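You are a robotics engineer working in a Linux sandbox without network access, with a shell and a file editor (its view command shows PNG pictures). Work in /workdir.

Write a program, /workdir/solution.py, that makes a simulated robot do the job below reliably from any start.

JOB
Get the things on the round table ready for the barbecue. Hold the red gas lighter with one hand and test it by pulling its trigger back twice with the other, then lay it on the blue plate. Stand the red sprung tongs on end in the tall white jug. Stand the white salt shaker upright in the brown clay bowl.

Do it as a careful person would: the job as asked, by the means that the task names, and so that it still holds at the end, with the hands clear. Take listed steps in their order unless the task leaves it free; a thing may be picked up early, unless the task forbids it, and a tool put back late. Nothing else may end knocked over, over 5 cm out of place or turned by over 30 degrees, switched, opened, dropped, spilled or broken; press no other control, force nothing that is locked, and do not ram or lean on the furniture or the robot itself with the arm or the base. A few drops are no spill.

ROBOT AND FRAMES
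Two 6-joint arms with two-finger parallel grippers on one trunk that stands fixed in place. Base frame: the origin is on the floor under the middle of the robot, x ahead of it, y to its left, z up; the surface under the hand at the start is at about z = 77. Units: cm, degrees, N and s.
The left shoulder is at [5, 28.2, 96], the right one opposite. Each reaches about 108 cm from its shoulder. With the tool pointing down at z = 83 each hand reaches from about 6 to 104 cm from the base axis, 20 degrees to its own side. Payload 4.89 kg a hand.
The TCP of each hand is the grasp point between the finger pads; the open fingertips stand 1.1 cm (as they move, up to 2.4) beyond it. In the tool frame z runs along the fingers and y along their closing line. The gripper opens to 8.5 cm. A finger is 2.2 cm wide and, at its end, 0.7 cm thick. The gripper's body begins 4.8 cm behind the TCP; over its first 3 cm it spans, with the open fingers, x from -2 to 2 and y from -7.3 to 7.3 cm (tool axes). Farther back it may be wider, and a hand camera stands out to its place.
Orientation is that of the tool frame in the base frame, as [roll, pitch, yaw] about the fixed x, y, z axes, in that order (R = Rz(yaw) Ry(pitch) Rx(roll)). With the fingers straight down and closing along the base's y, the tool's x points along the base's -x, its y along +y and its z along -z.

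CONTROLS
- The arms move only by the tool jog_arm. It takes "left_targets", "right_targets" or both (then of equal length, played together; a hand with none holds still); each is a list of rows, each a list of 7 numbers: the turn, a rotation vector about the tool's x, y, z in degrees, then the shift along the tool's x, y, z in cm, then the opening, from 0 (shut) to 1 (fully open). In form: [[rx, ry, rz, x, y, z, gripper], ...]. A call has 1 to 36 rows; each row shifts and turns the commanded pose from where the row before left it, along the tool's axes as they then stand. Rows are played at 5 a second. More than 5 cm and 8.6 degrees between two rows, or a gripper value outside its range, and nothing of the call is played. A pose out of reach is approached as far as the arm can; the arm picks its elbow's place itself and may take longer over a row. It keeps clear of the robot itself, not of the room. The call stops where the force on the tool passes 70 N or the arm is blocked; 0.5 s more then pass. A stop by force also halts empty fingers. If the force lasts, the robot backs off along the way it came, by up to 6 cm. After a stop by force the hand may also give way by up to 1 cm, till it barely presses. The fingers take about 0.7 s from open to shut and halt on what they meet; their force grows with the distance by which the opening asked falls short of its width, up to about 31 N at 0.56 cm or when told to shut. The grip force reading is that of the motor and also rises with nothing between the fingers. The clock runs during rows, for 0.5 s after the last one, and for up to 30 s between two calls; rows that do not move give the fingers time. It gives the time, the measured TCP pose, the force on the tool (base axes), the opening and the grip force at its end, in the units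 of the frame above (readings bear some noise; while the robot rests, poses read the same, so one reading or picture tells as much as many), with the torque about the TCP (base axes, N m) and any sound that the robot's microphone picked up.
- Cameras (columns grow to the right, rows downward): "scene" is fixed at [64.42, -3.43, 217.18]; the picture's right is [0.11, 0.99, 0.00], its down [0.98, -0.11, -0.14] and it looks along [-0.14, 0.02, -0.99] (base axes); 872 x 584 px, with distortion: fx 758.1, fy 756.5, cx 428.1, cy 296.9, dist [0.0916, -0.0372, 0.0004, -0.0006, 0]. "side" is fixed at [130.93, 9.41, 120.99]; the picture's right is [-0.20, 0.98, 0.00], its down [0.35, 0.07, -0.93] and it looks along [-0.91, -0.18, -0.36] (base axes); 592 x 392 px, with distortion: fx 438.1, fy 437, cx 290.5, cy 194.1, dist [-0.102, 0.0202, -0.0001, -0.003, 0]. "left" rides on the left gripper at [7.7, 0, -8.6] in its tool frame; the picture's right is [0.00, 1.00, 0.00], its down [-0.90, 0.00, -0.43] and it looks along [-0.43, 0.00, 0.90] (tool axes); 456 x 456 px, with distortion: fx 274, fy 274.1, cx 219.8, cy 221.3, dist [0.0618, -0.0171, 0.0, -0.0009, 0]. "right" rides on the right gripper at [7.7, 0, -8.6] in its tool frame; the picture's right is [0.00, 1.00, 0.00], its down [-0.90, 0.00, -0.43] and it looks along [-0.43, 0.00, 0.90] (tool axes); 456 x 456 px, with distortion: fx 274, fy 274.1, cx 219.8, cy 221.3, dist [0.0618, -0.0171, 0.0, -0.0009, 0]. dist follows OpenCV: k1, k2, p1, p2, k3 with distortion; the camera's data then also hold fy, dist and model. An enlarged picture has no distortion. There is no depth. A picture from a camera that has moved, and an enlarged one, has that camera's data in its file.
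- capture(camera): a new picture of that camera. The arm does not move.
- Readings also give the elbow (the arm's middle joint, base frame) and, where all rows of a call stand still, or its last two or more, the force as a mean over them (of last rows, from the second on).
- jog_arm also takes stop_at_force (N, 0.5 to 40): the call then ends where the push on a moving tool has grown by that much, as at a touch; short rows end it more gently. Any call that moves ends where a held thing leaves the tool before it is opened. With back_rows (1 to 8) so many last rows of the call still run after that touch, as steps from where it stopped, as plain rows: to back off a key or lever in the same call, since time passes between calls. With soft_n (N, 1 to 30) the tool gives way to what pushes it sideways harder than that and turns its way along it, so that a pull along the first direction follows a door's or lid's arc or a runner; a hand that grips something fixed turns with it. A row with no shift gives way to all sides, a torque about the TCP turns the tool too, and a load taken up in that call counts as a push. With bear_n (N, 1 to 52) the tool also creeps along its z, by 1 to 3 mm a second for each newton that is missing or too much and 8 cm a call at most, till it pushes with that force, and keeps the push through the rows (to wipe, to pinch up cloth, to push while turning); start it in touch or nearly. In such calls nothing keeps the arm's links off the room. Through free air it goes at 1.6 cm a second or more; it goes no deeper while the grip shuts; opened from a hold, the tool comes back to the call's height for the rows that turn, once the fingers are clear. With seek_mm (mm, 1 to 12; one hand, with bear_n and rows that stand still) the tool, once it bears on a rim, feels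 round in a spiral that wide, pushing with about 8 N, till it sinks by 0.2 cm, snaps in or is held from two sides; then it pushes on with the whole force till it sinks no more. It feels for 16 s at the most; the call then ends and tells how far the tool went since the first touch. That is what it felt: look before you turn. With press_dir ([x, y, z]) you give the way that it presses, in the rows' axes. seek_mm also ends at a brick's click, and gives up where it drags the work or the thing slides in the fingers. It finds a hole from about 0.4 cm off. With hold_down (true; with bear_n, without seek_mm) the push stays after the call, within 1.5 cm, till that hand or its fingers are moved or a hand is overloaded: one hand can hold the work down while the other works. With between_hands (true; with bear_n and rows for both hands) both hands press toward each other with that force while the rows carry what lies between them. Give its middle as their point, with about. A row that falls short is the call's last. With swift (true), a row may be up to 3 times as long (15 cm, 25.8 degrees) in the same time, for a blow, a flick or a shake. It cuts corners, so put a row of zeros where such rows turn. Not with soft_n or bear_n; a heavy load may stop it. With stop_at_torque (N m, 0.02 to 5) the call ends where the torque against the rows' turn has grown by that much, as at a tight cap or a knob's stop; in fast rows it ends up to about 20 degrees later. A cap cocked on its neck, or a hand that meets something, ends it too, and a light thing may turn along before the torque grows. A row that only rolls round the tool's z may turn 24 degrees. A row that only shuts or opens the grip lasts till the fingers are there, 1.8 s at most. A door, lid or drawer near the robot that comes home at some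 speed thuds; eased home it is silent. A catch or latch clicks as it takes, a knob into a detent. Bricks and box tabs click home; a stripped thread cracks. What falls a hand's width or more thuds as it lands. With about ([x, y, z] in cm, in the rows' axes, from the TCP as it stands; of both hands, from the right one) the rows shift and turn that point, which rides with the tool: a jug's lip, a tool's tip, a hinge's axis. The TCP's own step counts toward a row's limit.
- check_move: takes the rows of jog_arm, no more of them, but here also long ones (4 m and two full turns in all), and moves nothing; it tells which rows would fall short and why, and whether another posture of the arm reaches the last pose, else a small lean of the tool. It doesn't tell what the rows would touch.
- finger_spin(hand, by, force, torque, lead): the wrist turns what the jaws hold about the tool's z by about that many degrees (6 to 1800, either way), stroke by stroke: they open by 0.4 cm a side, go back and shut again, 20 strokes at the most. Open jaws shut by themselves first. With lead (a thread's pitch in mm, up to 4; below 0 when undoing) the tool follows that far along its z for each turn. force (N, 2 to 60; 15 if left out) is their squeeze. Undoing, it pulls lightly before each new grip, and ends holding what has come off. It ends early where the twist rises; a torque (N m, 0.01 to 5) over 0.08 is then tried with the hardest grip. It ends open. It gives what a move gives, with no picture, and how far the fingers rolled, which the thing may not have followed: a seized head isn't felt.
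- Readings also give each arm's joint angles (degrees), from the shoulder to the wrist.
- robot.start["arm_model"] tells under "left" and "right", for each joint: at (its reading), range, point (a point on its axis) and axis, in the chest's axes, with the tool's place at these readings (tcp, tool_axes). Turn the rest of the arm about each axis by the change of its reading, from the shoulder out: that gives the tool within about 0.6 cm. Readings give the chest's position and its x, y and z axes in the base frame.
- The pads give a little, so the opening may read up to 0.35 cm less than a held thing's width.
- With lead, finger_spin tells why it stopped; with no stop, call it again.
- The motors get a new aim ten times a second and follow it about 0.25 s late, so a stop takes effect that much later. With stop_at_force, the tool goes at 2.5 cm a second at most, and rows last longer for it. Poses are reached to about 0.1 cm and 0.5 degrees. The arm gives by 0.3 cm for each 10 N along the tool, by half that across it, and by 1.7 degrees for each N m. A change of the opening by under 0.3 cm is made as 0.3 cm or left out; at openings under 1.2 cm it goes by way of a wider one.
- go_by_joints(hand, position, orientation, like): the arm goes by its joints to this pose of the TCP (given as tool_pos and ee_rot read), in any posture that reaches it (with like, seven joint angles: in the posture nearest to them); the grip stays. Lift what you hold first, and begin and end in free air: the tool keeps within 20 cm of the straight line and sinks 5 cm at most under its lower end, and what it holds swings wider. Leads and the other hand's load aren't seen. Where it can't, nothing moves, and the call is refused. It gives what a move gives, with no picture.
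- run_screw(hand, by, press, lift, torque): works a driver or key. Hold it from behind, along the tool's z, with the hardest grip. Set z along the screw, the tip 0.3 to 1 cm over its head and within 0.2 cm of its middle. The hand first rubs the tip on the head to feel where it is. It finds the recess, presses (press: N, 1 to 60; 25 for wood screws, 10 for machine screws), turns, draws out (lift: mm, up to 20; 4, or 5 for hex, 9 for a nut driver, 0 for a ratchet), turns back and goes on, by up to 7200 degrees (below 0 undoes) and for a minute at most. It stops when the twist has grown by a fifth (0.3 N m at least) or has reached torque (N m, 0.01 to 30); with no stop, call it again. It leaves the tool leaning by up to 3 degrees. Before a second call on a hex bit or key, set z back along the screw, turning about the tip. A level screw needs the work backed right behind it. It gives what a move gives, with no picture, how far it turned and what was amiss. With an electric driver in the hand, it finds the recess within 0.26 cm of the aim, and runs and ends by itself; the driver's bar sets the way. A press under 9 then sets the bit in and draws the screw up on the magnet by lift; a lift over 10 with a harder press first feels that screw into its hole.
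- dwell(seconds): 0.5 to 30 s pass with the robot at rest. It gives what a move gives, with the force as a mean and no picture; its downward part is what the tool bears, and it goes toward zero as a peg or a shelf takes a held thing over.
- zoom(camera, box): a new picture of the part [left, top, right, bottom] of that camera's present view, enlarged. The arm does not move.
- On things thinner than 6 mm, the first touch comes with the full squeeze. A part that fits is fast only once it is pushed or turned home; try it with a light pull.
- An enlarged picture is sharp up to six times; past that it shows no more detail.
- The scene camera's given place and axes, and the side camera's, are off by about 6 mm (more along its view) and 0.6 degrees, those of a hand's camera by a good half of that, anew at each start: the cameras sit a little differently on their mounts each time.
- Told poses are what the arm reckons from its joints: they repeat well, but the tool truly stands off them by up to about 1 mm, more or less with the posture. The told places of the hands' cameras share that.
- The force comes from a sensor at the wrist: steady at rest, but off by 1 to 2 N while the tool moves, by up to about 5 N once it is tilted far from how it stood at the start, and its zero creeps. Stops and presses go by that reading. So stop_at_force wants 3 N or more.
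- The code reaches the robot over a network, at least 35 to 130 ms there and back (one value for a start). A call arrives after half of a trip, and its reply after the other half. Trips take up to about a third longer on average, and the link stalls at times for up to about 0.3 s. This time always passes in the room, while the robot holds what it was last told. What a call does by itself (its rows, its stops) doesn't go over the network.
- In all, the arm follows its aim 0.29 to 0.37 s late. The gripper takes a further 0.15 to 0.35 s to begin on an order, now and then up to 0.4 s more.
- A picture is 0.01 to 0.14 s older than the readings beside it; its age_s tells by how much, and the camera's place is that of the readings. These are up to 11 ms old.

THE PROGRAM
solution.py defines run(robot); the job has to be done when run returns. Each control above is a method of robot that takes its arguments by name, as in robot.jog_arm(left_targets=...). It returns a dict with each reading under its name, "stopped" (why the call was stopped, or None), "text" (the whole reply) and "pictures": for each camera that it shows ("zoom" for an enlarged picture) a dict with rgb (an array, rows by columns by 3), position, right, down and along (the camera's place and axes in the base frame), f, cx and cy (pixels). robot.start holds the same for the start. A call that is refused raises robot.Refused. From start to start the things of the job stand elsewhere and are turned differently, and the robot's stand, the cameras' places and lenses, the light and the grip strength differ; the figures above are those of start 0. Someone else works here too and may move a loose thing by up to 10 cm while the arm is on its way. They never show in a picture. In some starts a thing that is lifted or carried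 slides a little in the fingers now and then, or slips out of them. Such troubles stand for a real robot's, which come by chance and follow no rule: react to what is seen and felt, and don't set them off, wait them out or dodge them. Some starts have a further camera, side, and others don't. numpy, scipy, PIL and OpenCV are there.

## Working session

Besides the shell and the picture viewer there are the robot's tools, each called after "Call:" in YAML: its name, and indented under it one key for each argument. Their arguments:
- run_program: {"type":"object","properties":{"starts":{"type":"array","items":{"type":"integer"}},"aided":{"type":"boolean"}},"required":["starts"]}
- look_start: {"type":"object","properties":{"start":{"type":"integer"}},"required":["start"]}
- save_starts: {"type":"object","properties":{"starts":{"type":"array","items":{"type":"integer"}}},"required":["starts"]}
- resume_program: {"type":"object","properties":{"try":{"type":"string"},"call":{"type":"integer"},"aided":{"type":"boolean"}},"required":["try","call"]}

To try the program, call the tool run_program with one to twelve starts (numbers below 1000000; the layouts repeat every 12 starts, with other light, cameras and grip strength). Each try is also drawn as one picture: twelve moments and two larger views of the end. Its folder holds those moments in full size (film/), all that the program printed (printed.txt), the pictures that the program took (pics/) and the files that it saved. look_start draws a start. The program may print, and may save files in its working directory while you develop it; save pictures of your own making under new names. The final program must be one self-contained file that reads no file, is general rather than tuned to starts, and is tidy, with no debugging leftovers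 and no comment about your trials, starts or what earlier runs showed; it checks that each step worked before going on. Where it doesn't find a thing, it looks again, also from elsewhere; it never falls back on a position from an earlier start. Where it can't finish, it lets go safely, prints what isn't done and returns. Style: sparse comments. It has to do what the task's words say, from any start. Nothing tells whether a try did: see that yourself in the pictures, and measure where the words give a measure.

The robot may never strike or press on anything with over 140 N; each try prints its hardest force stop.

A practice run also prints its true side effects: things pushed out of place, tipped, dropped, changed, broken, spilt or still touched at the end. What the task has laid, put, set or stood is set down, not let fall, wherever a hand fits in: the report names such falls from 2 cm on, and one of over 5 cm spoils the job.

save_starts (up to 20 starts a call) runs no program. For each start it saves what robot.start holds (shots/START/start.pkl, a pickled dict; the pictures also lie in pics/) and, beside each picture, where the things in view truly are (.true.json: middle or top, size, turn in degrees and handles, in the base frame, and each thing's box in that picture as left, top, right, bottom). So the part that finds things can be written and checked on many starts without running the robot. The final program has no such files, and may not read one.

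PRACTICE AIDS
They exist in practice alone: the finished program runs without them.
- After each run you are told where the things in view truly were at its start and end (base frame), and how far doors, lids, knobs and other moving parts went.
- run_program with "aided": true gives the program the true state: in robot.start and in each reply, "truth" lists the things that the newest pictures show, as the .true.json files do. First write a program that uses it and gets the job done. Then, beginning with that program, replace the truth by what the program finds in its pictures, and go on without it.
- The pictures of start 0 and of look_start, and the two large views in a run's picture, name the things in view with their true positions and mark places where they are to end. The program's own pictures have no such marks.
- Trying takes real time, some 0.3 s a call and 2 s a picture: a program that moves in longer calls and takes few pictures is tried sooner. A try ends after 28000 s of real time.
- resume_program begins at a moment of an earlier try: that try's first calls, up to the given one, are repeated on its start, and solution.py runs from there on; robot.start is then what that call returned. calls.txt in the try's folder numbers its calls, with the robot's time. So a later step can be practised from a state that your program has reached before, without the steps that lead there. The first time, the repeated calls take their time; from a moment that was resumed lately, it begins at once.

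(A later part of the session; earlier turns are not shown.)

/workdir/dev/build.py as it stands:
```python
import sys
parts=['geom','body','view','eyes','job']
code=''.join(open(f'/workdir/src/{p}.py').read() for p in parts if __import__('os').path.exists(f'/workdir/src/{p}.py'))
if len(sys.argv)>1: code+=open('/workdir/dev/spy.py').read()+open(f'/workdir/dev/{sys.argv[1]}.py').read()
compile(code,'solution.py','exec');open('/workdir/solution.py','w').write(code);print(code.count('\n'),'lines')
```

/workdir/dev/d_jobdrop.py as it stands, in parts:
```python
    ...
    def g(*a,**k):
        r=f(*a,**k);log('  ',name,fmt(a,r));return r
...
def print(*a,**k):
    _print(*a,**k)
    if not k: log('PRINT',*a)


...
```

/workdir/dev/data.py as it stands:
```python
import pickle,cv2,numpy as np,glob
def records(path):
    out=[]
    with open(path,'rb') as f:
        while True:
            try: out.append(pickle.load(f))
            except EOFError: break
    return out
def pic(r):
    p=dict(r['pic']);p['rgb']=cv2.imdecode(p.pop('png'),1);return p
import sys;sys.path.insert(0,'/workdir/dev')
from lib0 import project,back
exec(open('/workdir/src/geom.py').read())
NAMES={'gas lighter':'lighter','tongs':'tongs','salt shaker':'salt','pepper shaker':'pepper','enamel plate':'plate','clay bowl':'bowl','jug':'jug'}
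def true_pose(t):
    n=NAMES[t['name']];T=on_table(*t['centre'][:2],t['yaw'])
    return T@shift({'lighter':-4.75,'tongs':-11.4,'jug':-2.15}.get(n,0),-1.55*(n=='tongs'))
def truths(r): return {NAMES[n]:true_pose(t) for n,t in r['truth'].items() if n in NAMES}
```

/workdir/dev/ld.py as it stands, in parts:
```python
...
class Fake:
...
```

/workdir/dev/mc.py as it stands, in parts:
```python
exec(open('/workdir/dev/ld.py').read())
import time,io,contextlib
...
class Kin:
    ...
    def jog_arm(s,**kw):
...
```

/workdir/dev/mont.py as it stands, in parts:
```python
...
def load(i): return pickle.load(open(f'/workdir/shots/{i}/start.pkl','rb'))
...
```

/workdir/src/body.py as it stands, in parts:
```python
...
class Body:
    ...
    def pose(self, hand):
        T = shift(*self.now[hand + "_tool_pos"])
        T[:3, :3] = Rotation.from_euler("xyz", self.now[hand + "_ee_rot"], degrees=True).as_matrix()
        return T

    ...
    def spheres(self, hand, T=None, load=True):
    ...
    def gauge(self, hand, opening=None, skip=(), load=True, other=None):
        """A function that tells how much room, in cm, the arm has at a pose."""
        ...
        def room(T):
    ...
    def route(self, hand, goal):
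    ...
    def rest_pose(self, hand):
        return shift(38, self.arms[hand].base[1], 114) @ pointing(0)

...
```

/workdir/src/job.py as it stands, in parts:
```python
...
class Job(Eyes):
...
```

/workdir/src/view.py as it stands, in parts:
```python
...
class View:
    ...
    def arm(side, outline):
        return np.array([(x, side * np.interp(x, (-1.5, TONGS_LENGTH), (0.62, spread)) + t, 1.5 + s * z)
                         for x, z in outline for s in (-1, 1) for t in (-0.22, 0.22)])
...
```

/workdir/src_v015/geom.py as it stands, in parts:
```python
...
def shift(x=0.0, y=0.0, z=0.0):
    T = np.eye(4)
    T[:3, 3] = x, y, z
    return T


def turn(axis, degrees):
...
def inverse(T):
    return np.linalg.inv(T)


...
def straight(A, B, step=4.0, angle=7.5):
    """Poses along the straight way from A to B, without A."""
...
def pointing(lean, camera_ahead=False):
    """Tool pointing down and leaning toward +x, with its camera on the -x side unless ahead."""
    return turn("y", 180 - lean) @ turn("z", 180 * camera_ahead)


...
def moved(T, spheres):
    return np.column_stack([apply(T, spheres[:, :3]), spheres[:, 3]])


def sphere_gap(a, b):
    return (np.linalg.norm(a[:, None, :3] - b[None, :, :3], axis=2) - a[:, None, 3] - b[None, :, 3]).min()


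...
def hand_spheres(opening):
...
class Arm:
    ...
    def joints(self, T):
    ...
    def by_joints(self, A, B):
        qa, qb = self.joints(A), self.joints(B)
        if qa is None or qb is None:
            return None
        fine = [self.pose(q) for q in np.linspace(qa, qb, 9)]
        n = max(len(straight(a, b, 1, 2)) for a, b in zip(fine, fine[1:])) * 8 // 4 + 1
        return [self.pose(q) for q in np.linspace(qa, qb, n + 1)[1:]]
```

Call:
run_program:
  starts: [45,46,47,48,49,50]
  aided: true

```text
start 45: the program ran to its end; ended at 283 s after 178 calls; force stops 0; side effects: none; picture: runs/022_start45/film.png
truly, at the start (base frame, cm): gas lighter middle [41.8, -7.5, 78.1], turned 68.0 degrees; lighter trigger middle [40.8, -10.1, 79.6], slid to -0.0 (shut 0.0, open 0.4); enamel plate middle [60.4, -21.4, 78.1], turned 99.0 degrees; tongs middle [59.6, 13.3, 78.5], turned -65.0 degrees; jug top [60.2, 35.3, 77.4], turned 81.0 degrees; salt shaker middle [103.4, 4.5, 80.8], turned 174.0 degrees; clay bowl middle [90.2, -0.1, 80.1], turned -66.0 degrees; jug middle [60.5, 37.4, 85.0], turned 81.0 degrees
truly, at the end (base frame, cm): gas lighter middle [57.5, -16.5, 79.5], turned 67.0 degrees; lighter trigger middle [56.4, -18.9, 77.8], slid to -0.0 (shut 0.0, open 0.4); enamel plate middle [60.4, -21.4, 78.1], turned 99.0 degrees; tongs middle [59.6, 13.3, 78.5], turned -65.0 degrees; jug top [60.2, 35.3, 77.4], turned 81.0 degrees; salt shaker middle [103.4, 4.5, 80.8], turned 174.0 degrees; clay bowl middle [90.2, -0.1, 80.1], turned -66.0 degrees; jug middle [60.5, 37.4, 85.0], turned 81.0 degrees
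truly, parts that move: lighter trigger slides from 0 (shut) to 4 (open) mm: -0 at the start, -0 to 4 on the way, -0 at the end
Setback: lost sight of the lighter on the way there.
Setback: the lighter slipped out of the right hand.
Setback: the lighter slipped out of the right hand.
Setback: the right arm fell short of its aim.
While clearing up: the right arm fell short of its aim.
Setback: the right arm fell short of its aim.
While clearing up: the right arm fell short of its aim.
Setback: the right arm fell short of its aim.
While clearing up: the right arm fell short of its aim.
Setback: the right arm fell short of its aim.
While clearing up: the right arm fell short of its aim.
Setback: the right arm fell short of its aim.
While clearing up: the right arm fell short of its aim.
Setback: the right arm fell short of its aim.
While clearing up: the right arm fell short of its aim.
Setback: the right arm fell short of its aim.
While clearing up: the right arm fell short of its aim.
Setback: the right arm fell short of its aim.
While clearing up: the right arm fell short of its aim.
Setback: the right arm fell short of its aim.
While clearing up: the right arm fell short of its aim.
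Setback: the right arm fell short of its aim.
While clearing up: the right arm fell short of its aim.
Setback: the right arm fell short of its aim.
While clearing up: the right arm fell short of its aim.
Setback: the right arm fell short of its aim.
While clearing up: the right arm fell short of its aim.
Setback: the right arm fell short of its aim.
While clearing up: the right arm fell short of its aim.
Setback: the right arm fell short of its aim.
While clearing up: the right arm fell short of its aim.
Setback: the right arm fell short of its aim.
While clearing up: the right arm fell short of its aim.
Setback: the right arm fell short of its aim.
While clearing up: the right arm fell short of its aim.
Setback: the right arm fell short of its aim.
While clearing up: the right arm fell short of its aim.
Setback: the right arm fell short of its aim.
While clearing up: the right arm fell short of its aim.
Setback: the right arm fell short of its aim.
While clearing up: the right arm fell short of its aim.
Setback: the right arm fell short of its aim.
While clearing up: the right arm fell short of its aim.
Setback: the right arm fell short of its aim.
While clearing up: the right arm fell short of its aim.
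While clearing up: the right arm fell short of its aim.
Not done: putting the lighter in place, putting the tongs in place, putting the salt in place.

start 46: the program ran to its end; ended at 1001 s after 434 calls; force stops 0; side effects: tongs on the floor; salt shaker broken; salt shaker was dropped, not set down; picture: runs/022_start46/film.png
truly, at the start (base frame, cm): gas lighter middle [44.7, 1.6, 78.1], turned -152.0 degrees; lighter trigger middle [47.1, 2.9, 79.6], slid to -0.0 (shut 0.0, open 0.4); enamel plate middle [51.1, -25.3, 78.1], turned -137.0 degrees; tongs middle [63.8, 16.3, 78.5], turned -166.0 degrees; salt shaker middle [110.8, -57.1, 80.8], turned -79.0 degrees; clay bowl middle [85.0, -27.3, 80.1], turned -53.0 degrees
truly, at the end (base frame, cm): gas lighter middle [50.9, -25.3, 79.3], turned 60.0 degrees; lighter trigger middle [49.6, -27.6, 80.9], slid to -0.0 (shut 0.0, open 0.4); enamel plate middle [51.0, -25.3, 78.1], turned -137.0 degrees; tongs middle [115.0, 17.2, 3.7], turned 123.0 degrees; salt shaker middle [15536.4, -14711.3, -6000.1], turned -13.0 degrees; clay bowl middle [85.0, -27.3, 80.1], turned -53.0 degrees
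truly, parts that move: lighter trigger slides from 0 (shut) to 4 (open) mm: -0 at the start, -0 to 4 on the way, -0 at the end
Setback: the lighter slipped out of the left hand.
Setback: the tongs slipped out of the left hand.
Setback: the tongs is nowhere to be seen.
Setback: the jug is nowhere to be seen.
Setback: the jug is nowhere to be seen.
Setback: the jug is nowhere to be seen.
Setback: the jug is nowhere to be seen.
Setback: the jug is nowhere to be seen.
Setback: the jug is nowhere to be seen.
Setback: the salt slipped out of the right hand.
Setback: the salt is nowhere to be seen.
Setback: the salt is nowhere to be seen.
Setback: the salt is nowhere to be seen.
Setback: the salt is nowhere to be seen.
Setback: the salt is nowhere to be seen.
Setback: the salt is nowhere to be seen.
Setback: the salt is nowhere to be seen.
Not done: putting the tongs in place, putting the salt in place.

start 47: the program ran to its end; ended at 768 s after 438 calls; force stops 0; side effects: jug tipped; jug was pushed out of place; salt shaker was let fall 5 cm into its place; picture: runs/022_start47/film.png
truly, at the start (base frame, cm): gas lighter middle [50.3, 1.8, 78.1], turned -53.0 degrees; lighter trigger middle [48.6, 4.0, 79.6], slid to -0.0 (shut 0.0, open 0.4); enamel plate middle [58.6, -26.7, 78.1], turned 11.0 degrees; tongs middle [39.9, 14.6, 78.5], turned -90.0 degrees; jug top [66.7, 32.2, 77.4], turned -62.0 degrees; salt shaker middle [99.3, -4.4, 80.8], turned 91.0 degrees; clay bowl middle [76.5, -1.1, 80.1], turned 37.0 degrees; jug middle [67.7, 30.3, 85.0], turned -62.0 degrees; tea sachet middle [85.7, 16.8, 80.1], turned 110.0 degrees; tea sachet middle [89.0, 18.0, 80.1], turned 110.0 degrees; sachet box middle [89.0, 18.0, 79.7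], turned 20.0 degrees; tea sachet middle [92.3, 19.2, 80.1], turned 110.0 degrees
truly, at the end (base frame, cm): gas lighter middle [50.8, 2.9, 78.3], turned -29.0 degrees; lighter trigger middle [47.7, 3.0, 78.3], slid to -0.0 (shut 0.0, open 0.4); enamel plate middle [58.6, -26.7, 78.1], turned 11.0 degrees; tongs middle [90.5, 36.5, 78.5], turned 145.0 degrees; jug top [66.4, 28.6, 82.1], turned -62.0 degrees; salt shaker middle [76.5, -1.1, 81.3], turned 101.0 degrees; clay bowl middle [76.5, -1.1, 80.1], turned 37.0 degrees
truly, parts that move: lighter trigger slides from 0 (shut) to 4 (open) mm: -0 at the start, -0 to -0 on the way, -0 at the end
Setback: the lighter slipped out of the left hand.
Setback: neither hand can get at the lighter.
Setback: neither hand can get at the lighter.
Setback: neither hand can get at the lighter.
Setback: neither hand can get at the lighter.
Setback: neither hand can get at the lighter.
Setback: neither hand can get at the lighter.
Setback: neither hand can get at the lighter.
Setback: the tongs slipped out of the left hand.
Setback: the jug is nowhere to be seen.
Setback: the jug is nowhere to be seen.
Setback: the jug is nowhere to be seen.
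Setback: the jug is nowhere to be seen.
Setback: the jug is nowhere to be seen.
Setback: the jug is nowhere to be seen.
Setback: the jug is nowhere to be seen.
Setback: the salt slipped out of the right hand.
Not done: testing the lighter, putting the lighter in place, putting the tongs in place.

start 48: the program ran to its end; ended at 478 s after 237 calls; force stops 0; side effects: none; picture: runs/022_start48/film.png
truly, at the start (base frame, cm): gas lighter middle [34.1, -5.0, 78.1], turned 173.0 degrees; lighter trigger middle [36.8, -5.4, 79.6], slid to -0.0 (shut 0.0, open 0.4); enamel plate middle [52.6, -29.0, 78.1], turned -167.0 degrees; tongs middle [38.1, 11.2, 78.5], turned -146.0 degrees; jug top [53.3, 29.8, 77.4], turned 159.0 degrees; salt shaker middle [81.8, -14.0, 80.8], turned -100.0 degrees; clay bowl middle [62.8, 6.6, 80.1], turned 69.0 degrees; jug middle [51.3, 30.6, 85.0], turned 159.0 degrees; tea sachet middle [85.7, 21.8, 80.1], turned 110.0 degrees; tea sachet middle [89.0, 23.0, 80.1], turned 110.0 degrees; sachet box middle [89.0, 23.0, 79.7], turned 20.0 degrees; pepper shaker middle [89.7, 6.0, 80.8], turned 0.0 degrees; tea sachet middle [92.3, 24.2, 80.1], turned 110.0 degrees
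truly, at the end (base frame, cm): gas lighter middle [53.2, -28.9, 79.4], turned 40.0 degrees; lighter trigger middle [50.2, -29.6, 79.5], slid to -0.0 (shut 0.0, open 0.4); enamel plate middle [52.6, -29.0, 78.1], turned -167.0 degrees; tongs middle [53.4, 30.0, 90.8], turned -8.0 degrees; salt shaker middle [62.2, 7.0, 81.3], turned -87.0 degrees; clay bowl middle [62.8, 6.6, 80.1], turned 69.0 degrees; jug middle [50.4, 31.2, 85.0], turned 150.0 degrees
truly, parts that move: lighter trigger slides from 0 (shut) to 4 (open) mm: -0 at the start, -0 to 4 on the way, -0 at the end
Setback: the lighter slipped out of the right hand.
Setback: lost sight of the lighter on the way there.
Setback: the tongs slipped out of the right hand.
Setback: the salt slipped out of the right hand.
All done.

start 49: the program ran to its end; ended at 470 s after 225 calls; force stops 0; side effects: salt shaker was dropped, not set down; salt shaker was let fall 10 cm into its place; picture: runs/022_start49/film.png
truly, at the start (base frame, cm): gas lighter middle [44.0, 1.3, 78.1], turned -19.0 degrees; lighter trigger middle [41.4, 2.2, 79.6], slid to -0.0 (shut 0.0, open 0.4); enamel plate middle [49.4, -24.8, 78.1], turned -65.0 degrees; tongs middle [68.5, 10.2, 78.5], turned 167.0 degrees; jug top [55.8, 47.1, 77.4], turned -100.0 degrees; salt shaker middle [96.1, -14.3, 80.8], turned 133.0 degrees; clay bowl middle [81.1, -6.6, 80.1], turned 80.0 degrees; jug middle [55.4, 45.0, 85.0], turned -100.0 degrees
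truly, at the end (base frame, cm): gas lighter middle [49.7, -24.6, 79.2], turned 41.0 degrees; lighter trigger middle [47.6, -26.4, 80.7], slid to -0.0 (shut 0.0, open 0.4); enamel plate middle [49.4, -24.8, 78.1], turned -65.0 degrees; tongs middle [56.8, 46.1, 90.8], turned -77.0 degrees; salt shaker middle [81.6, -6.5, 81.3], turned 140.0 degrees; clay bowl middle [81.1, -6.6, 80.1], turned 80.0 degrees; jug middle [55.4, 45.0, 85.0], turned -100.0 degrees
truly, parts that move: lighter trigger slides from 0 (shut) to 4 (open) mm: -0 at the start, -0 to 4 on the way, -0 at the end
Setback: lost sight of the lighter on the way there.
Setback: the lighter slipped out of the right hand.
Setback: the left arm fell short of its aim.
Setback: the salt slipped out of the right hand.
All done.

start 50: the program ran to its end; ended at 445 s after 215 calls; force stops 0; side effects: salt shaker was dropped, not set down; salt shaker was let fall 10 cm into its place; picture: runs/022_start50/film.png
truly, at the start (base frame, cm): gas lighter middle [44.8, -12.5, 78.1], turned 175.0 degrees; lighter trigger middle [47.5, -12.7, 79.6], slid to -0.0 (shut 0.0, open 0.4); enamel plate middle [58.2, -30.8, 78.1], turned -168.0 degrees; tongs middle [69.8, 6.8, 78.5], turned 3.0 degrees; jug top [71.6, 26.7, 77.4], turned -151.0 degrees; salt shaker middle [96.9, 6.1, 80.8], turned -53.0 degrees; clay bowl middle [90.5, -13.3, 80.1], turned -157.0 degrees; jug middle [69.7, 25.7, 85.0], turned -151.0 degrees
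truly, at the end (base frame, cm): gas lighter middle [58.1, -30.8, 79.3], turned 59.0 degrees; lighter trigger middle [56.6, -33.1, 80.8], slid to -0.0 (shut 0.0, open 0.4); enamel plate middle [58.2, -30.8, 78.1], turned -168.0 degrees; tongs middle [70.2, 27.6, 90.8], turned 143.0 degrees; jug top [71.5, 26.7, 77.4], turned -151.0 degrees; salt shaker middle [90.0, -12.6, 81.3], turned -85.0 degrees; clay bowl middle [90.5, -13.3, 80.1], turned -157.0 degrees
truly, parts that move: lighter trigger slides from 0 (shut) to 4 (open) mm: -0 at the start, -0 to 4 on the way, -0 at the end
Setback: the lighter slipped out of the right hand.
Setback: the tongs slipped out of the left hand.
Setback: the salt slipped out of the right hand.
All done.
```

```bash
cd /workdir && L() { grep -v "^spot" runs/$1/log.txt | sed 's/np.float64//g; s/array//g' | grep -v "^   held\|fit_held" | cut -c1-190; }; L 022_start45 | head -70; echo ======; L 022_start47 | head -14
```

```text
locate ['plate'] (([0., 0., 1.]), ([ 60.3, -21.3,  77. ])) call 21 t 59.5 cpu 0.3
plan ['lighter'] ('right', 30, 'behind') call 21 t 59.5 cpu 1.2
locate ['lighter', 'right'] (([0., 0., 1.]), ([ 39.9, -12. ,  77. ])) call 23 t 62.8 cpu 0.5
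plan ['lighter'] ('right', 30, 'behind') call 23 t 62.8 cpu 1.2
still_there ['right', 'lighter'] (True, 'lighter 0.2 0.0 0') call 26 t 68.1 cpu 0.1
   ** MOVED gas lighter [41.8, -7.5, 78.1] 68.0 -> [47.4, -4.5, 78.1] 67.0 0 call 27 jog_arm
   ** MOVED gas lighter [47.4, -4.5, 78.1] 67.0 -> [48.5, -3.9, 78.1] 67.0 0 call 28 capture
still_there ['right', 'lighter'] (False, 'lighter -5.7 4.7 1') call 28 t 69.4 cpu 0.1
pick ['lighter'] SETBACK lost sight of the lighter on the way there call 28
PRINT Setback: lost sight of the lighter on the way there.
   ** MOVED gas lighter [48.5, -3.9, 78.1] 67.0 -> [49.1, -3.5, 78.1] 67.0 0 call 29 jog_arm
regroup []  call 32 t 76.0 cpu 0.0
locate ['plate'] (([0., 0., 1.]), ([ 60.1, -21.3,  77. ])) call 34 t 78.3 cpu 0.2
plan ['lighter'] ('left', 30, 'behind') call 34 t 78.3 cpu 1.0
locate ['lighter', 'left'] (([0., 0., 1.]), ([47.4, -8. , 77. ])) call 37 t 85.3 cpu 0.4
plan ['lighter'] ('right', 30, 'behind') call 37 t 85.3 cpu 1.0
still_there ['right', 'lighter'] (True, 'lighter 0.2 0.0 0') call 41 t 94.8 cpu 0.1
still_there ['right', 'lighter'] (True, 'lighter 0.3 0.1 0') call 43 t 96.1 cpu 0.1
pick ['lighter']  call 47 t 102.7 cpu 2.7
station ['right'] [ 52. -10.  87.] call 47 t 102.7 cpu 0.1
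refit ['right', 'lighter'] (True, 28, ([0.09, 0.02, 2.76])) call 52 t 109.2 cpu 0.6
   heard click call 54 0.4
refit ['right', 'lighter'] (True, 28, ([0.12, 0.02, 2.72])) call 57 t 120.3 cpu 0.7
   heard click call 59 0.4
refit ['right', 'lighter'] (True, 28, ([0.14, 0.02, 2.67])) call 62 t 131.6 cpu 0.9
test ['right']  call 64 t 138.0 cpu 2.9
   seat [0.73 0.77] [ -9.  25. 121. 146.  62. -89.]
vessel_stays ['plate'] (True, 'plate 0.1 0.3') call 67 t 143.9 cpu 0.0
lined_up ['right'] True call 67 t 143.9 cpu 0.2
DROP lighter tcp [ 59. -26.  85.]
lower ['right'] SETBACK the lighter slipped out of the right hand call 71
place ['right'] SETBACK the lighter slipped out of the right hand call 71
PRINT Setback: the lighter slipped out of the right hand.
regroup []  call 76 t 161.1 cpu 0.1
locate ['plate'] (([0., 0., 1.]), ([ 60.3, -21.3,  77. ])) call 78 t 163.4 cpu 0.2
locate ['lighter'] (([0., 0., 1.]), ([ 56.6, -21.8,  78. ])) call 84 t 171.7 cpu 2.1
inspect ['lighter'] (([-0.92,  0.39, -0.09]), ([ 57.7, -22.2,  79.1]), 67, {'centre': [58.7, -17.5, 79.3], 'yaw': 67.0, 'tilt': 90, 'foot_top_z': [77.4, 81.2]}) call 90 t 181.4 cpu 3.0
plan ['lighter'] ('right', 90, 'behind') call 90 t 181.4 cpu 0.7
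still_there ['right', 'lighter'] (True, 'lighter 0.3 -1.1 -0') call 93 t 190.5 cpu 0.1
still_there ['right', 'lighter'] (True, 'lighter 0.6 -1.1 -0') call 95 t 191.8 cpu 0.1
   stopped: stopped in row 3 (right hand): the held thing left the tool; the comma call 99
pick ['lighter'] SETBACK the lighter slipped out of the right hand call 99
PRINT Setback: the lighter slipped out of the right hand.
regroup []  call 103 t 206.1 cpu 0.1
locate ['plate'] (([0., 0., 1.]), ([ 60.1, -21.3,  77. ])) call 105 t 208.5 cpu 0.2
locate ['lighter'] (([0., 0., 1.]), ([ 55.5, -20.8,  78. ])) call 109 t 214.1 cpu 1.2
inspect ['lighter'] SETBACK the right arm fell short of its aim call 114
pick ['lighter'] SETBACK the right arm fell short of its aim call 114
PRINT Setback: the right arm fell short of its aim.
PRINT While clearing up: the right arm fell short of its aim.
regroup []  call 116 t 225.7 cpu 0.0
locate ['plate'] SETBACK the right arm fell short of its aim call 117
PRINT Setback: the right arm fell short of its aim.
PRINT While clearing up: the right arm fell short of its aim.
regroup []  call 119 t 228.4 cpu 0.0
locate ['plate'] SETBACK the right arm fell short of its aim call 120
PRINT Setback: the right arm fell short of its aim.
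PRINT While clearing up: the right arm fell short of its aim.
regroup []  call 122 t 231.2 cpu 0.0
locate ['plate'] SETBACK the right arm fell short of its aim call 123
PRINT Setback: the right arm fell short of its aim.
PRINT While clearing up: the right arm fell short of its aim.
regroup []  call 125 t 233.9 cpu 0.0
locate ['plate'] SETBACK the right arm fell short of its aim call 126
PRINT Setback: the right arm fell short of its aim.
PRINT While clearing up: the right arm fell short of its aim.
regroup []  call 128 t 236.7 cpu 0.0
plan ['salt'] ('left', 47, 'ahead') call 128 t 236.7 cpu 0.5
locate ['jug'] SETBACK the right arm fell short of its aim call 129
PRINT Setback: the right arm fell short of its aim.
======
locate ['plate'] (([0., 0., 1.]), ([ 58.7, -26.6,  77. ])) call 21 t 60.7 cpu 0.3
plan ['lighter'] ('left', 30, 'behind') call 21 t 60.7 cpu 0.8
locate ['lighter', 'left'] (([0., 0., 1.]), ([47.2,  5.6, 77. ])) call 24 t 66.5 cpu 0.5
plan ['lighter'] ('left', 30, 'behind') call 24 t 66.5 cpu 0.8
still_there ['left', 'lighter'] (True, 'lighter 0.0 -0.1 0') call 27 t 71.0 cpu 0.1
still_there ['left', 'lighter'] (True, 'lighter 0.1 -0.0 1') call 29 t 72.2 cpu 0.1
   stopped: stopped in row 3 (left hand): the held thing left the tool; the comman call 33
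pick ['lighter'] SETBACK the lighter slipped out of the left hand call 33
PRINT Setback: the lighter slipped out of the left hand.
regroup []  call 37 t 87.6 cpu 0.1
locate ['plate'] (([0., 0., 1.]), ([ 58.7, -26.6,  77. ])) call 39 t 89.8 cpu 0.1
locate ['lighter'] (([0., 0., 1.]), ([46.6,  4.9, 77. ])) call 43 t 95.5 cpu 1.1
inspect ['lighter'] (([-0.45, -0.89,  0.  ]), ([47.1,  6.2, 78.3]), -27, {'centre': [50.8, 2.9, 78.3], 'yaw': -29.0, 'tilt': 90, 'foot_top_z': [77.0, 79.6]}) call 49 t 107.3 cpu 3.8
plan ['lighter'] SETBACK neither hand can get at the lighter call 49
```

View /workdir/runs/022_start45/film.png

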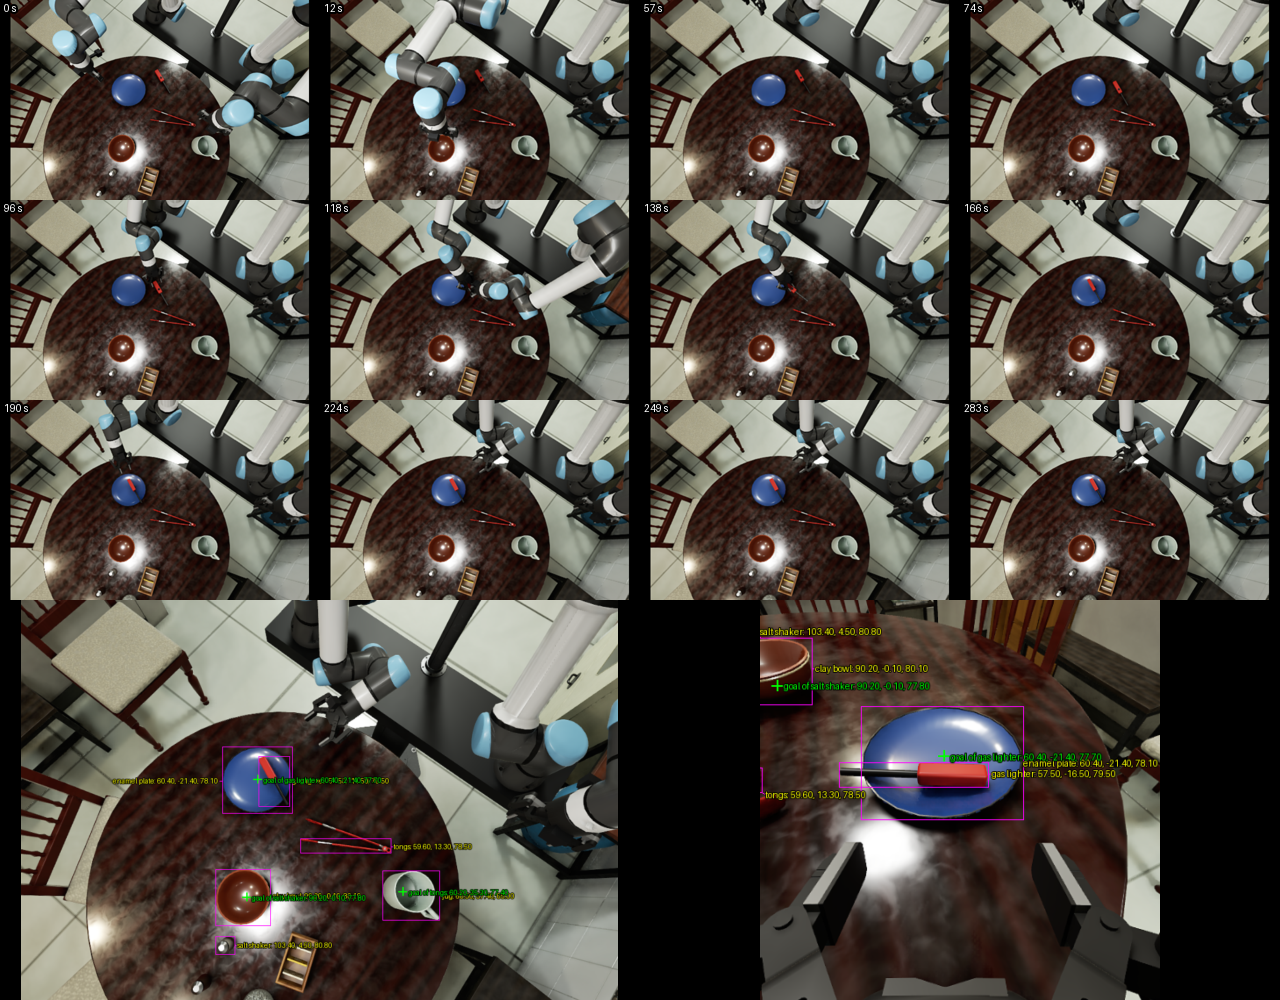

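```bash
cd /workdir && cat > dev/d_stuck.py <<'E'


def run(robot):
    np.set_printoptions(suppress=True,precision=1,linewidth=200)
    b=Job(robot);b.clutter=np.zeros((0,4))
    print(b.now['text'][:900])
    T=b.pose('right');arm=b.arms['right'];print(arm.joints(T),b.gauge('right')(T))
    path=b.route('right',b.rest_pose('right'))
    for P in path: print(P[:3,3],arm.joints(P),round(b.gauge('right')(P),1))
    rows=[];last=T
    for P in path:
        for part in straight(last,P,4.9,8.5):
            step,last=inverse(last)@part,part
            rows.append([*map(float,Rotation.from_matrix(step[:3,:3]).as_rotvec(degrees=True)),*map(float,step[:3,3]),1.0])
    print(robot.check_move(right_targets=rows[:36])['text'][:1200])
    r=robot.jog_arm(right_targets=rows[:36]);print(r['text'][:100],'...',r['text'][-700:],r['right_joint angles'])
E
python3 dev/build.py d_stuck
```

```text
1476 lines
```

Call:
resume_program:
  try: "022_start45"
  call: 114
  aided: true

```text
start 45: the program ran to its end; ended at 225 s after 2 calls; force stops 0; side effects: none; picture: runs/023_start45/film.png
truly, at the start (base frame, cm): gas lighter middle [41.8, -7.5, 78.1], turned 68.0 degrees; lighter trigger middle [40.8, -10.1, 79.6], slid to -0.0 (shut 0.0, open 0.4); enamel plate middle [60.4, -21.4, 78.1], turned 99.0 degrees; tongs middle [59.6, 13.3, 78.5], turned -65.0 degrees; jug top [60.2, 35.3, 77.4], turned 81.0 degrees; salt shaker middle [103.4, 4.5, 80.8], turned 174.0 degrees; clay bowl middle [90.2, -0.1, 80.1], turned -66.0 degrees; jug middle [60.5, 37.4, 85.0], turned 81.0 degrees
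truly, at the end (base frame, cm): gas lighter middle [57.5, -16.5, 79.5], turned 67.0 degrees; enamel plate middle [60.4, -21.4, 78.1], turned 99.0 degrees; tongs middle [59.6, 13.3, 78.5], turned -65.0 degrees; jug top [60.2, 35.3, 77.4], turned 81.0 degrees; salt shaker middle [103.4, 4.5, 80.8], turned 174.0 degrees; clay bowl middle [90.2, -0.1, 80.1], turned -66.0 degrees; jug middle [60.5, 37.4, 85.0], turned 81.0 degrees
truly, parts that move: lighter trigger slides from 0 (shut) to 4 (open) mm: -0 at the start, -0 to 4 on the way, -0 at the end
123.8] 5.1849858167196885
[ 39.8 -15.1  92.4] [  48.6   19.8  139.1  182.7  150.  -112.8] 5.0
[ 39.7 -16.3  93.4] [  47.6   15.1  138.6  171.5  150.  -102. ] 5.0
[ 39.6 -17.6  94.4] [ 46.2  10.7 137.7 160.7 149.3 -91.8] 5.2
[ 39.5 -18.9  95.5] [ 44.6   6.7 136.5 150.9 148.  -82.5] 5.5
[ 39.4 -20.2  96.5] [ 42.8   3.1 135.1 142.1 146.2 -74.2] 5.9
[ 39.4 -21.5  97.5] [ 40.7  -0.  133.5 134.6 144.1 -67. ] 6.5
[ 39.3 -22.8  98.5] [ 38.4  -2.9 132.  128.3 141.7 -60.6] 7.1
[ 39.2 -24.   99.6] [ 35.9  -5.5 130.5 122.8 139.1 -55.1] 7.7
[ 39.1 -25.3 100.6] [ 33.1  -7.9 129.  118.2 136.2 -50.4] 8.4
[ 39.  -26.6 101.6] [ 30.  -10.2 127.6 114.3 133.3 -46.2] 9.1
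[ 38.9 -27.9 102.7] [ 26.7 -12.4 126.2 110.9 130.2 -42.7] 9.4
[ 38.9 -29.2 103.7] [ 23.2 -14.5 124.9 107.8 126.9 -39.5] 9.8
[ 38.8 -30.5 104.7] [ 19.4 -16.4 123.5 105.1 123.6 -36.8] 10.1
[ 38.7 -31.7 105.8] [ 15.3 -18.3 122.2 102.6 120.1 -34.5] 10.4
[ 38.6 -33.  106.8] [ 11.  -20.  120.9 100.3 116.6 -32.5] 10.8
[ 38.5 -34.3 107.8] [  6.5 -21.6 119.6  98.  112.9 -30.8] 11.1
[ 38.4 -35.6 108.8] [  1.7 -23.1 118.2  95.7 109.2 -29.3] 11.4
[ 38.3 -36.9 109.9] [ -3.3 -24.4 116.9  93.4 105.4 -28.1] 11.8
[ 38.3 -38.2 110.9] [ -8.5 -25.6 115.5  91.1 101.6 -27. ] 12.1
[ 38.2 -39.4 111.9] [-13.8 -26.5 114.   88.6  97.7 -26.1] 12.1
[ 38.1 -40.7 113. ] [-19.2 -27.3 112.6  86.   93.8 -25.4] 10.4
[ 38. -42. 114.] [-24.8 -27.9 111.1  83.2  90.  -24.8] 8.8
right hand would fall short: row 1, 2, 3, 4, 5, 6, 7, 8, 9, 10, 11, 12, 13, 14, 15, 16, 17, 18, 19, 20, 21, 22 (row 1: the arm would meet the robot's body; short by 1.5 cm and 7.0 degrees; another posture of the arm reaches the last pose)
time_s: 224.9
left_tool_pos: [37.89, 41.99, 114.07]
left_ee_rot: [179.8, 0.1, -179.9]
left_force: [- ...  0.0
left_joint angles: [-24.8, -28.1, 0.0, 111.2, 83.2, 90.1, -24.7]
left_elbow: [-11.92, 33.0, 133.5]
right_tool_pos: [39.86, -13.9, 91.39]
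right_ee_rot: [-179.9, -63.2, -24.6]
right_force: [-0.5, -0.8, 0.5]
right_torque: [0.14, 0.08, 0.18]
right_opening: 8.51
right_gripper_force: 0.1
right_joint angles: [49.3, 23.7, 0.0, 139.2, 191.8, 149.0, -122.8]
right_elbow: [16.6, -28.61, 134.91]
right hand out of reach, approached as far as the arm can: row 1 (row 1: the arm would meet the robot's body; short by 1.5 cm and 7.0 degrees)
right joints allow a turn about the tool's z of: [0.0, 0.0]
chest position: [-0.0, -0.01, 96.0]
chest axes: [[1.0, 0.0, 0.0001], [0.0, 1.0, 0.0], [-0.0001, 0.0, 1.0]] [49.3, 23.7, 0.0, 139.2, 191.8, 149.0, -122.8]
```

```bash
cd /workdir && cat > dev/d_stuck.py <<'E'


def run(robot):
    import pickle
    np.set_printoptions(suppress=True,precision=1,linewidth=200)
    b=Job(robot);b.clutter=np.zeros((0,4))
    def row(A,B):
        step=inverse(A)@B
        return [*map(float,Rotation.from_matrix(step[:3,:3]).as_rotvec(degrees=True)),*map(float,step[:3,3]),1.0]
    T=b.pose('right')
    for d in ((3,0,0),(-3,0,0),(0,3,0),(0,-3,0),(0,0,3),(0,0,-3)):
        print(d,robot.check_move(right_targets=[row(T,shift(*d)@T)])['text'][:130].replace('\n',' '))
    R=b.rest_pose('right');arm=b.arms['right']
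    try:
        b.now=robot.go_by_joints(hand='right',position=R[:3,3].tolist(),orientation=Rotation.from_matrix(R[:3,:3]).as_euler('xyz',degrees=True).tolist(),like=np.insert(arm.joints(R),2,0).tolist())
        print('joints ok',b.now['right_joint angles'],b.now['time_s'])
    except robot.Refused as e:
        print('refused',e);return
    rng=np.random.default_rng(0);room=b.gauge('right');T0=b.pose('right');out=[]
    while len(out)<400:
        P=shift(rng.uniform(22,60),rng.uniform(-70,25),rng.uniform(80,125))@turn('z',rng.uniform(-180,180))@pointing(rng.uniform(0,80))@turn('z',rng.uniform(-180,180))
        q=arm.joints(P)
        if q is None or not 0.3<room(P): continue
        S=np.vstack(arm.spheres(q)[1:])
        if room(P)>6 and (S[:,0]-S[:,3]).min()>20 and rng.random()<0.8: continue
        path=arm.by_joints(T0,P);path=[path[i] for i in np.unique(np.linspace(0,len(path)-1,min(36,len(path))).astype(int))]
        rows=[row(A,B) for A,B in zip([T0]+path,path)]
        try: t=robot.check_move(right_targets=rows)['text']
        except robot.Refused as e: continue
        out.append((path,t))
    pickle.dump(out,open('probe.pkl','wb'))
E
python3 dev/build.py d_stuck
```

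```text
1491 lines
```

Call:
resume_program:
  try: "022_start45"
  call: 114
  aided: true

```text
start 45: the program ran to its end; ended at 262 s after 407 calls; force stops 0; side effects: none; picture: runs/024_start45/film.png
truly, at the start (base frame, cm): gas lighter middle [41.8, -7.5, 78.1], turned 68.0 degrees; lighter trigger middle [40.8, -10.1, 79.6], slid to -0.0 (shut 0.0, open 0.4); enamel plate middle [60.4, -21.4, 78.1], turned 99.0 degrees; tongs middle [59.6, 13.3, 78.5], turned -65.0 degrees; jug top [60.2, 35.3, 77.4], turned 81.0 degrees; salt shaker middle [103.4, 4.5, 80.8], turned 174.0 degrees; clay bowl middle [90.2, -0.1, 80.1], turned -66.0 degrees; jug middle [60.5, 37.4, 85.0], turned 81.0 degrees
truly, at the end (base frame, cm): gas lighter middle [57.5, -16.5, 79.5], turned 67.0 degrees; enamel plate middle [60.4, -21.4, 78.1], turned 99.0 degrees; tongs middle [59.6, 13.3, 78.5], turned -65.0 degrees; jug top [60.2, 35.3, 77.4], turned 81.0 degrees; salt shaker middle [103.4, 4.5, 80.8], turned 174.0 degrees; clay bowl middle [90.2, -0.1, 80.1], turned -66.0 degrees; jug middle [60.5, 37.4, 85.0], turned 81.0 degrees
truly, parts that move: lighter trigger slides from 0 (shut) to 4 (open) mm: -0 at the start, -0 to -0 on the way, -0 at the end
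(3, 0, 0) every row is in reach
(-3, 0, 0) right hand would fall short: row 1 (row 1: the arm would meet the robot's body; short by 2.9 cm and 0.0 degrees; no clear posture 
(0, 3, 0) right hand would fall short: row 1 (row 1: the arm would meet the robot's body; short by 2.9 cm and 0.0 degrees; no clear posture 
(0, -3, 0) every row is in reach
(0, 0, 3) right hand would fall short: row 1 (row 1: the arm would meet the robot's body; short by 2.5 cm and 0.0 degrees; no clear posture 
(0, 0, -3) every row is in reach
joints ok [-24.8, -28.0, 0.0, 111.2, 83.3, 89.8, -24.9] 227.3
```

```bash
cd /workdir && cat > /tmp/t3.py <<'E'
exec(open('/workdir/dev/ld.py').read())
import re,collections
out=pickle.load(open('/workdir/runs/024_start45/probe.pkl','rb'));j=Job(Fake(9));arm=j.arms['right'];room=j.gauge('right')
print(len(out),collections.Counter(re.sub(r'[\d.]+','#',(re.search(r'row \d+: ([^;)]*)',t) or [0,'ok'])[1]) for _,t in out))
good=[];bad=[]
for path,t in out:
    m=re.search(r'fall short: row (\d+).*?row \d+: ([^;)]*); short by ([\d.]+) cm and ([\d.]+)',t)
    if not m: good+=path;continue
    i=int(m[1])-1;good+=path[:i]
    bad.append((path[i],m[2],float(m[3]),float(m[4])))
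for P,why,d,a in bad[:60]:
    q=arm.joints(P);u,f,w=arm.spheres(q);h=moved(P,hand_spheres(8.5))
    c=lambda S:S[np.argmin(np.hypot(S[:,0],np.maximum(abs(S[:,1])-0,0))-S[:,3])]
    print(why[:28],d,a,'room',round(room(P),1),q.round(),'fore',c(f).round(),'wrist',c(w).round(),'hand',c(h).round())
pickle.dump((good,bad),open('/tmp/gb.pkl','wb'))
E
python3 /tmp/t3.py | sed 's/np.float64//g' | cut -c1-200
```

```text
400 Counter({'ok': 386, "the arm would meet the robot's body": 13, 'the arm would meet the other arm': 1})
the arm would meet the robot 1.2 4.0 room 0.2 [ -21.  -29.  161.  130.   83. -140.] fore [ -8. -21. 133.   6.] wrist [ 17. -32. 107.   4.] hand [ 26. -31.  92.   2.]
the arm would meet the robot 2.8 4.0 room 4.3 [ 45.  35.  92. 161. 153. -93.] fore [ 13. -14. 131.   6.] wrist [ 35.   5. 106.   4.] hand [ 41.  13. 113.   4.]
the arm would meet the robot 0.5 1.0 room 0.2 [ -9. -42. 159. 106.  53. -91.] fore [-20. -23. 128.   6.] wrist [ 13. -29. 110.   4.] hand [ 18. -15.  89.   1.]
the arm would meet the robot 1.6 3.0 room 0.8 [ -7.  -6. 161. 217.  46. -19.] fore [  4. -27. 138.   6.] wrist [ 19. -30. 101.   4.] hand [ 32. -17. 107.   2.]
the arm would meet the robot 1.6 4.0 room 3.6 [  62.   29.   72.   64.  152. -148.] fore [  3. -17. 133.   6.] wrist [ 22.  15. 127.   4.] hand [ 25.  25. 120.   4.]
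the arm would meet the robot 1.0 7.0 room 3.9 [ 42. -30. 134.  75. 154.  47.] fore [ 14. -34. 124.   4.] wrist [ 14. -17. 120.   4.] hand [ 15. -14. 119.   4.]
the arm would meet the robot 1.1 4.0 room 0.2 [ 17.  20. 132. 132. 149.  42.] fore [ 16. -23. 136.   6.] wrist [ 32. -20. 102.   4.] hand [ 43. -15.  99.   4.]
the arm would meet the robot 1.3 8.0 room 4.8 [ 19.  -2. 125. 190. 151.  77.] fore [ -0. -28. 138.   6.] wrist [ 30. -19. 115.   4.] hand [ 34. -16. 127.   4.]
the arm would meet the robot 0.8 5.0 room 5.0 [ 40. -27. 143. 122. 150.  81.] fore [ 14. -34. 119.   4.] wrist [ 15. -17. 117.   4.] hand [ 16. -14. 118.   4.]
the arm would meet the robot 3.5 5.0 room -2.1 [ 42.  48.  46.  27. 150.  67.] fore [ 19.  -9. 124.   6.] wrist [ 49.  15. 123.   4.] hand [ 48.   3. 110.   2.]
the arm would meet the robot 1.1 4.0 room 4.7 [  21.   16.  116.  145.  148. -129.] fore [ 12. -24. 137.   6.] wrist [ 38. -16. 110.   4.] hand [ 48. -10. 114.   4.]
the arm would meet the robot 0.7 7.0 room 0.2 [ 12.   9. 158. 127. 159. -82.] fore [ 10. -26. 138.   6.] wrist [ 17. -26. 101.   4.] hand [ 26. -22.  94.   4.]
the arm would meet the robot 1.6 7.0 room 4.1 [ -17.   26.   88.   55.  154. -136.] fore [ 28. -33. 134.   6.] wrist [ 61. -45. 120.   4.] hand [ 55. -53. 107.   2.]
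the arm would meet the other 0.9 2.0 room 0.2 [ 68.  38.  73.  48. 124. -80.] fore [  2. -12. 129.   6.] wrist [ 16.  21. 117.   4.] hand [ 18.  12. 100.   2.]
```

```bash
cd /workdir && cat > /tmp/t4.py <<'E'
exec(open('/workdir/dev/ld.py').read())
good,bad=pickle.load(open('/tmp/gb.pkl','rb'));j=Job(Fake(9));arm=j.arms['right']
H=hand_spheres(8.5)
def feats(P):
    q=arm.joints(P);u,f,w=arm.spheres(q);h=moved(P,H)
    return q,[sphere_gap(h,u),sphere_gap(h,f[:-2]),sphere_gap(h,f),sphere_gap(h,w[:2]),sphere_gap(w,u)]
for P,why,d,a in bad: q,f=feats(P);print(q.round(),np.round(f,1),d,a)
G=[feats(P) for P in good if arm.joints(P) is not None]
print('good')
for q,f in sorted(G,key=lambda g:-g[0][4])[:25]: print(q.round(),np.round(f,1))
print('good elbow')
for q,f in sorted(G,key=lambda g:-g[0][2])[:8]: print(q.round(),np.round(f,1))
print('good low q5')
for q,f in sorted(G,key=lambda g:g[0][4])[:5]: print(q.round(),np.round(f,1))
E
python3 /tmp/t4.py | sed 's/np.float64//g' | cut -c1-200
```

```text
[ -21.  -29.  161.  130.   83. -140.] [ 6.9 15.6 10.6  6.1  1.7] 1.2 4.0
[ 45.  35.  92. 161. 153. -93.] [35.2 11.8  6.8  1.7 29. ] 2.8 4.0
[ -9. -42. 159. 106.  53. -91.] [ 2.6 16.5 10.8  5.4  3.1] 0.5 1.0
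[ -7.  -6. 161. 217.  46. -19.] [8.2 6.3 5.4 5.3 1.6] 1.6 3.0
[  62.   29.   72.   64.  152. -148.] [38.  11.5  6.   1.3 30.5] 1.6 4.0
[ 42. -30. 134.  75. 154.  47.] [12.4 11.8  5.3  0.3 17.5] 1.0 7.0
[ 17.  20. 132. 132. 149.  42.] [24.9 13.9  7.   1.3 17.8] 1.1 4.0
[ 19.  -2. 125. 190. 151.  77.] [26.4 10.3  5.9  1.4 21.7] 1.3 8.0
[ 40. -27. 143. 122. 150.  81.] [16.5 13.8  7.   1.8 11.9] 0.8 5.0
[ 42.  48.  46.  27. 150.  67.] [29.1  5.6  1.3  1.1 33.7] 3.5 5.0
[  21.   16.  116.  145.  148. -129.] [34.3 13.7  6.8  1.2 24. ] 1.1 4.0
[ 12.   9. 158. 127. 159. -82.] [ 7.3 13.   6.7  1.4  3.6] 0.7 7.0
[ -17.   26.   88.   55.  154. -136.] [34.8 10.7  4.7  0.5 28.9] 1.6 7.0
[ 68.  38.  73.  48. 124. -80.] [28.9  9.1  6.7  4.3 30.8] 0.9 2.0
good
[ 10. -30. 144. 142. 161. -52.] [20.2  8.6  2.4 -1.5 11.6]
[-18.  15.  93.  85. 157. 129.] [38.2 13.3  6.4  1.3 27.9]
[ 50.   2. 103.  58. 157. 121.] [30.9  9.5  5.1  1.6 27.2]
[  8. -30. 141. 138. 156. -50.] [21.1  9.4  2.9 -2.  12.8]
[ 65.  23.  96. 149. 156. -32.] [36.5  9.   2.1 -3.3 28.2]
[ 10.   7. 155. 125. 155. -79.] [ 8.2 13.1  6.8  2.   5.1]
[-18.  13.  94.  85. 154. 122.] [37.6 13.2  6.8  1.7 27.8]
[ 16.  18. 112. 123. 154. -15.] [33.9  9.9  3.1 -2.  24.7]
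[ 47.   1. 103.  59. 154. 114.] [30.6  9.4  5.   2.1 27.1]
[ 33.   8. 141.  97. 154. 115.] [12.6 13.9  7.4  2.1 13.6]
[ 62.  21.  97. 146. 153. -32.] [36.7  9.5  2.6 -2.9 28. ]
[  8.   5. 153. 122. 151. -76.] [ 9.1 13.1  6.6  1.4  6.7]
[-18.  11.  94.  85. 151. 116.] [37.  13.   7.3  2.3 27.7]
[  5. -30. 139. 134. 151. -48.] [21.9 10.2  3.4 -2.  14. ]
[ 52.  37.  54.  71. 151. 154.] [41.2 11.7  5.6  1.8 32. ]
[ -17.   24.   89.   56.  151. -132.] [34.5 10.3  4.4  0.7 28.8]
[ 43.  -1. 104.  60. 151. 107.] [30.4  9.4  5.   2.7 27.1]
[ 51.  29. 118. 211. 151.  48.] [23.9  7.6  3.4  0.8 24.6]
[ 58.  19.  97. 143. 151. -31.] [36.8 10.1  3.1 -2.5 27.9]
[ 30.   6. 140.  96. 150. 108.] [13.  13.7  7.7  2.7 14.3]
[  59.   27.   73.   65.  150. -144.] [37.8 11.9  5.7  1.3 30.3]
[ 38. -30. 133.  76. 150.  43.] [13.2 12.   5.8  1.  18.2]
[ 41.  32.  93. 157. 150. -90.] [35.5 12.3  6.9  2.6 28.8]
[ 49.  35.  56.  71. 149. 147.] [40.4 12.   5.8  2.1 31.8]
[ -18.   22.   90.   57.  148. -127.] [34.2  9.9  4.3  1.1 28.7]
good elbow
[ -40.  -18.  160.  145.   32. -119.] [10.9 14.1  9.3  5.1  2.1]
[ -21.  -29.  158.  128.   84. -133.] [ 7.6 15.8 10.7  6.1  3.5]
[ -8.  -7. 157. 208.  49. -19.] [11.1  7.3  5.9  5.3  3.7]
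[-62. -15. 157. 141.  66. -29.] [ 7.5 14.5  9.8  5.7  3.8]
[ -39.  -19.  156.  141.   36. -113.] [11.9 14.4  9.5  5.1  4.1]
[-10. -41. 156. 104.  56. -86.] [ 4.  16.6 10.9  5.5  5.4]
[ 10.   7. 155. 125. 155. -79.] [ 8.2 13.1  6.8  2.   5.1]
[ -21.  -29.  155.  125.   84. -126.] [ 8.3 16.  10.8  6.1  5.4]
good low q5
[-13.  16. 125. 142.  17. 100.] [32.2 14.4  9.3  4.9 20.6]
[-14.  13. 124. 139.  21.  93.] [32.6 14.6  9.5  5.  20.8]
[-14.  11. 124. 136.  25.  87.] [33.  14.8  9.6  5.  21.1]
[-66. -25. 142. 175.  26. 111.] [22.7 11.1  7.6  5.  12.6]
[  6.   7. 120. 100.  26. -24.] [27.4 16.5 10.5  5.  22.5]
```

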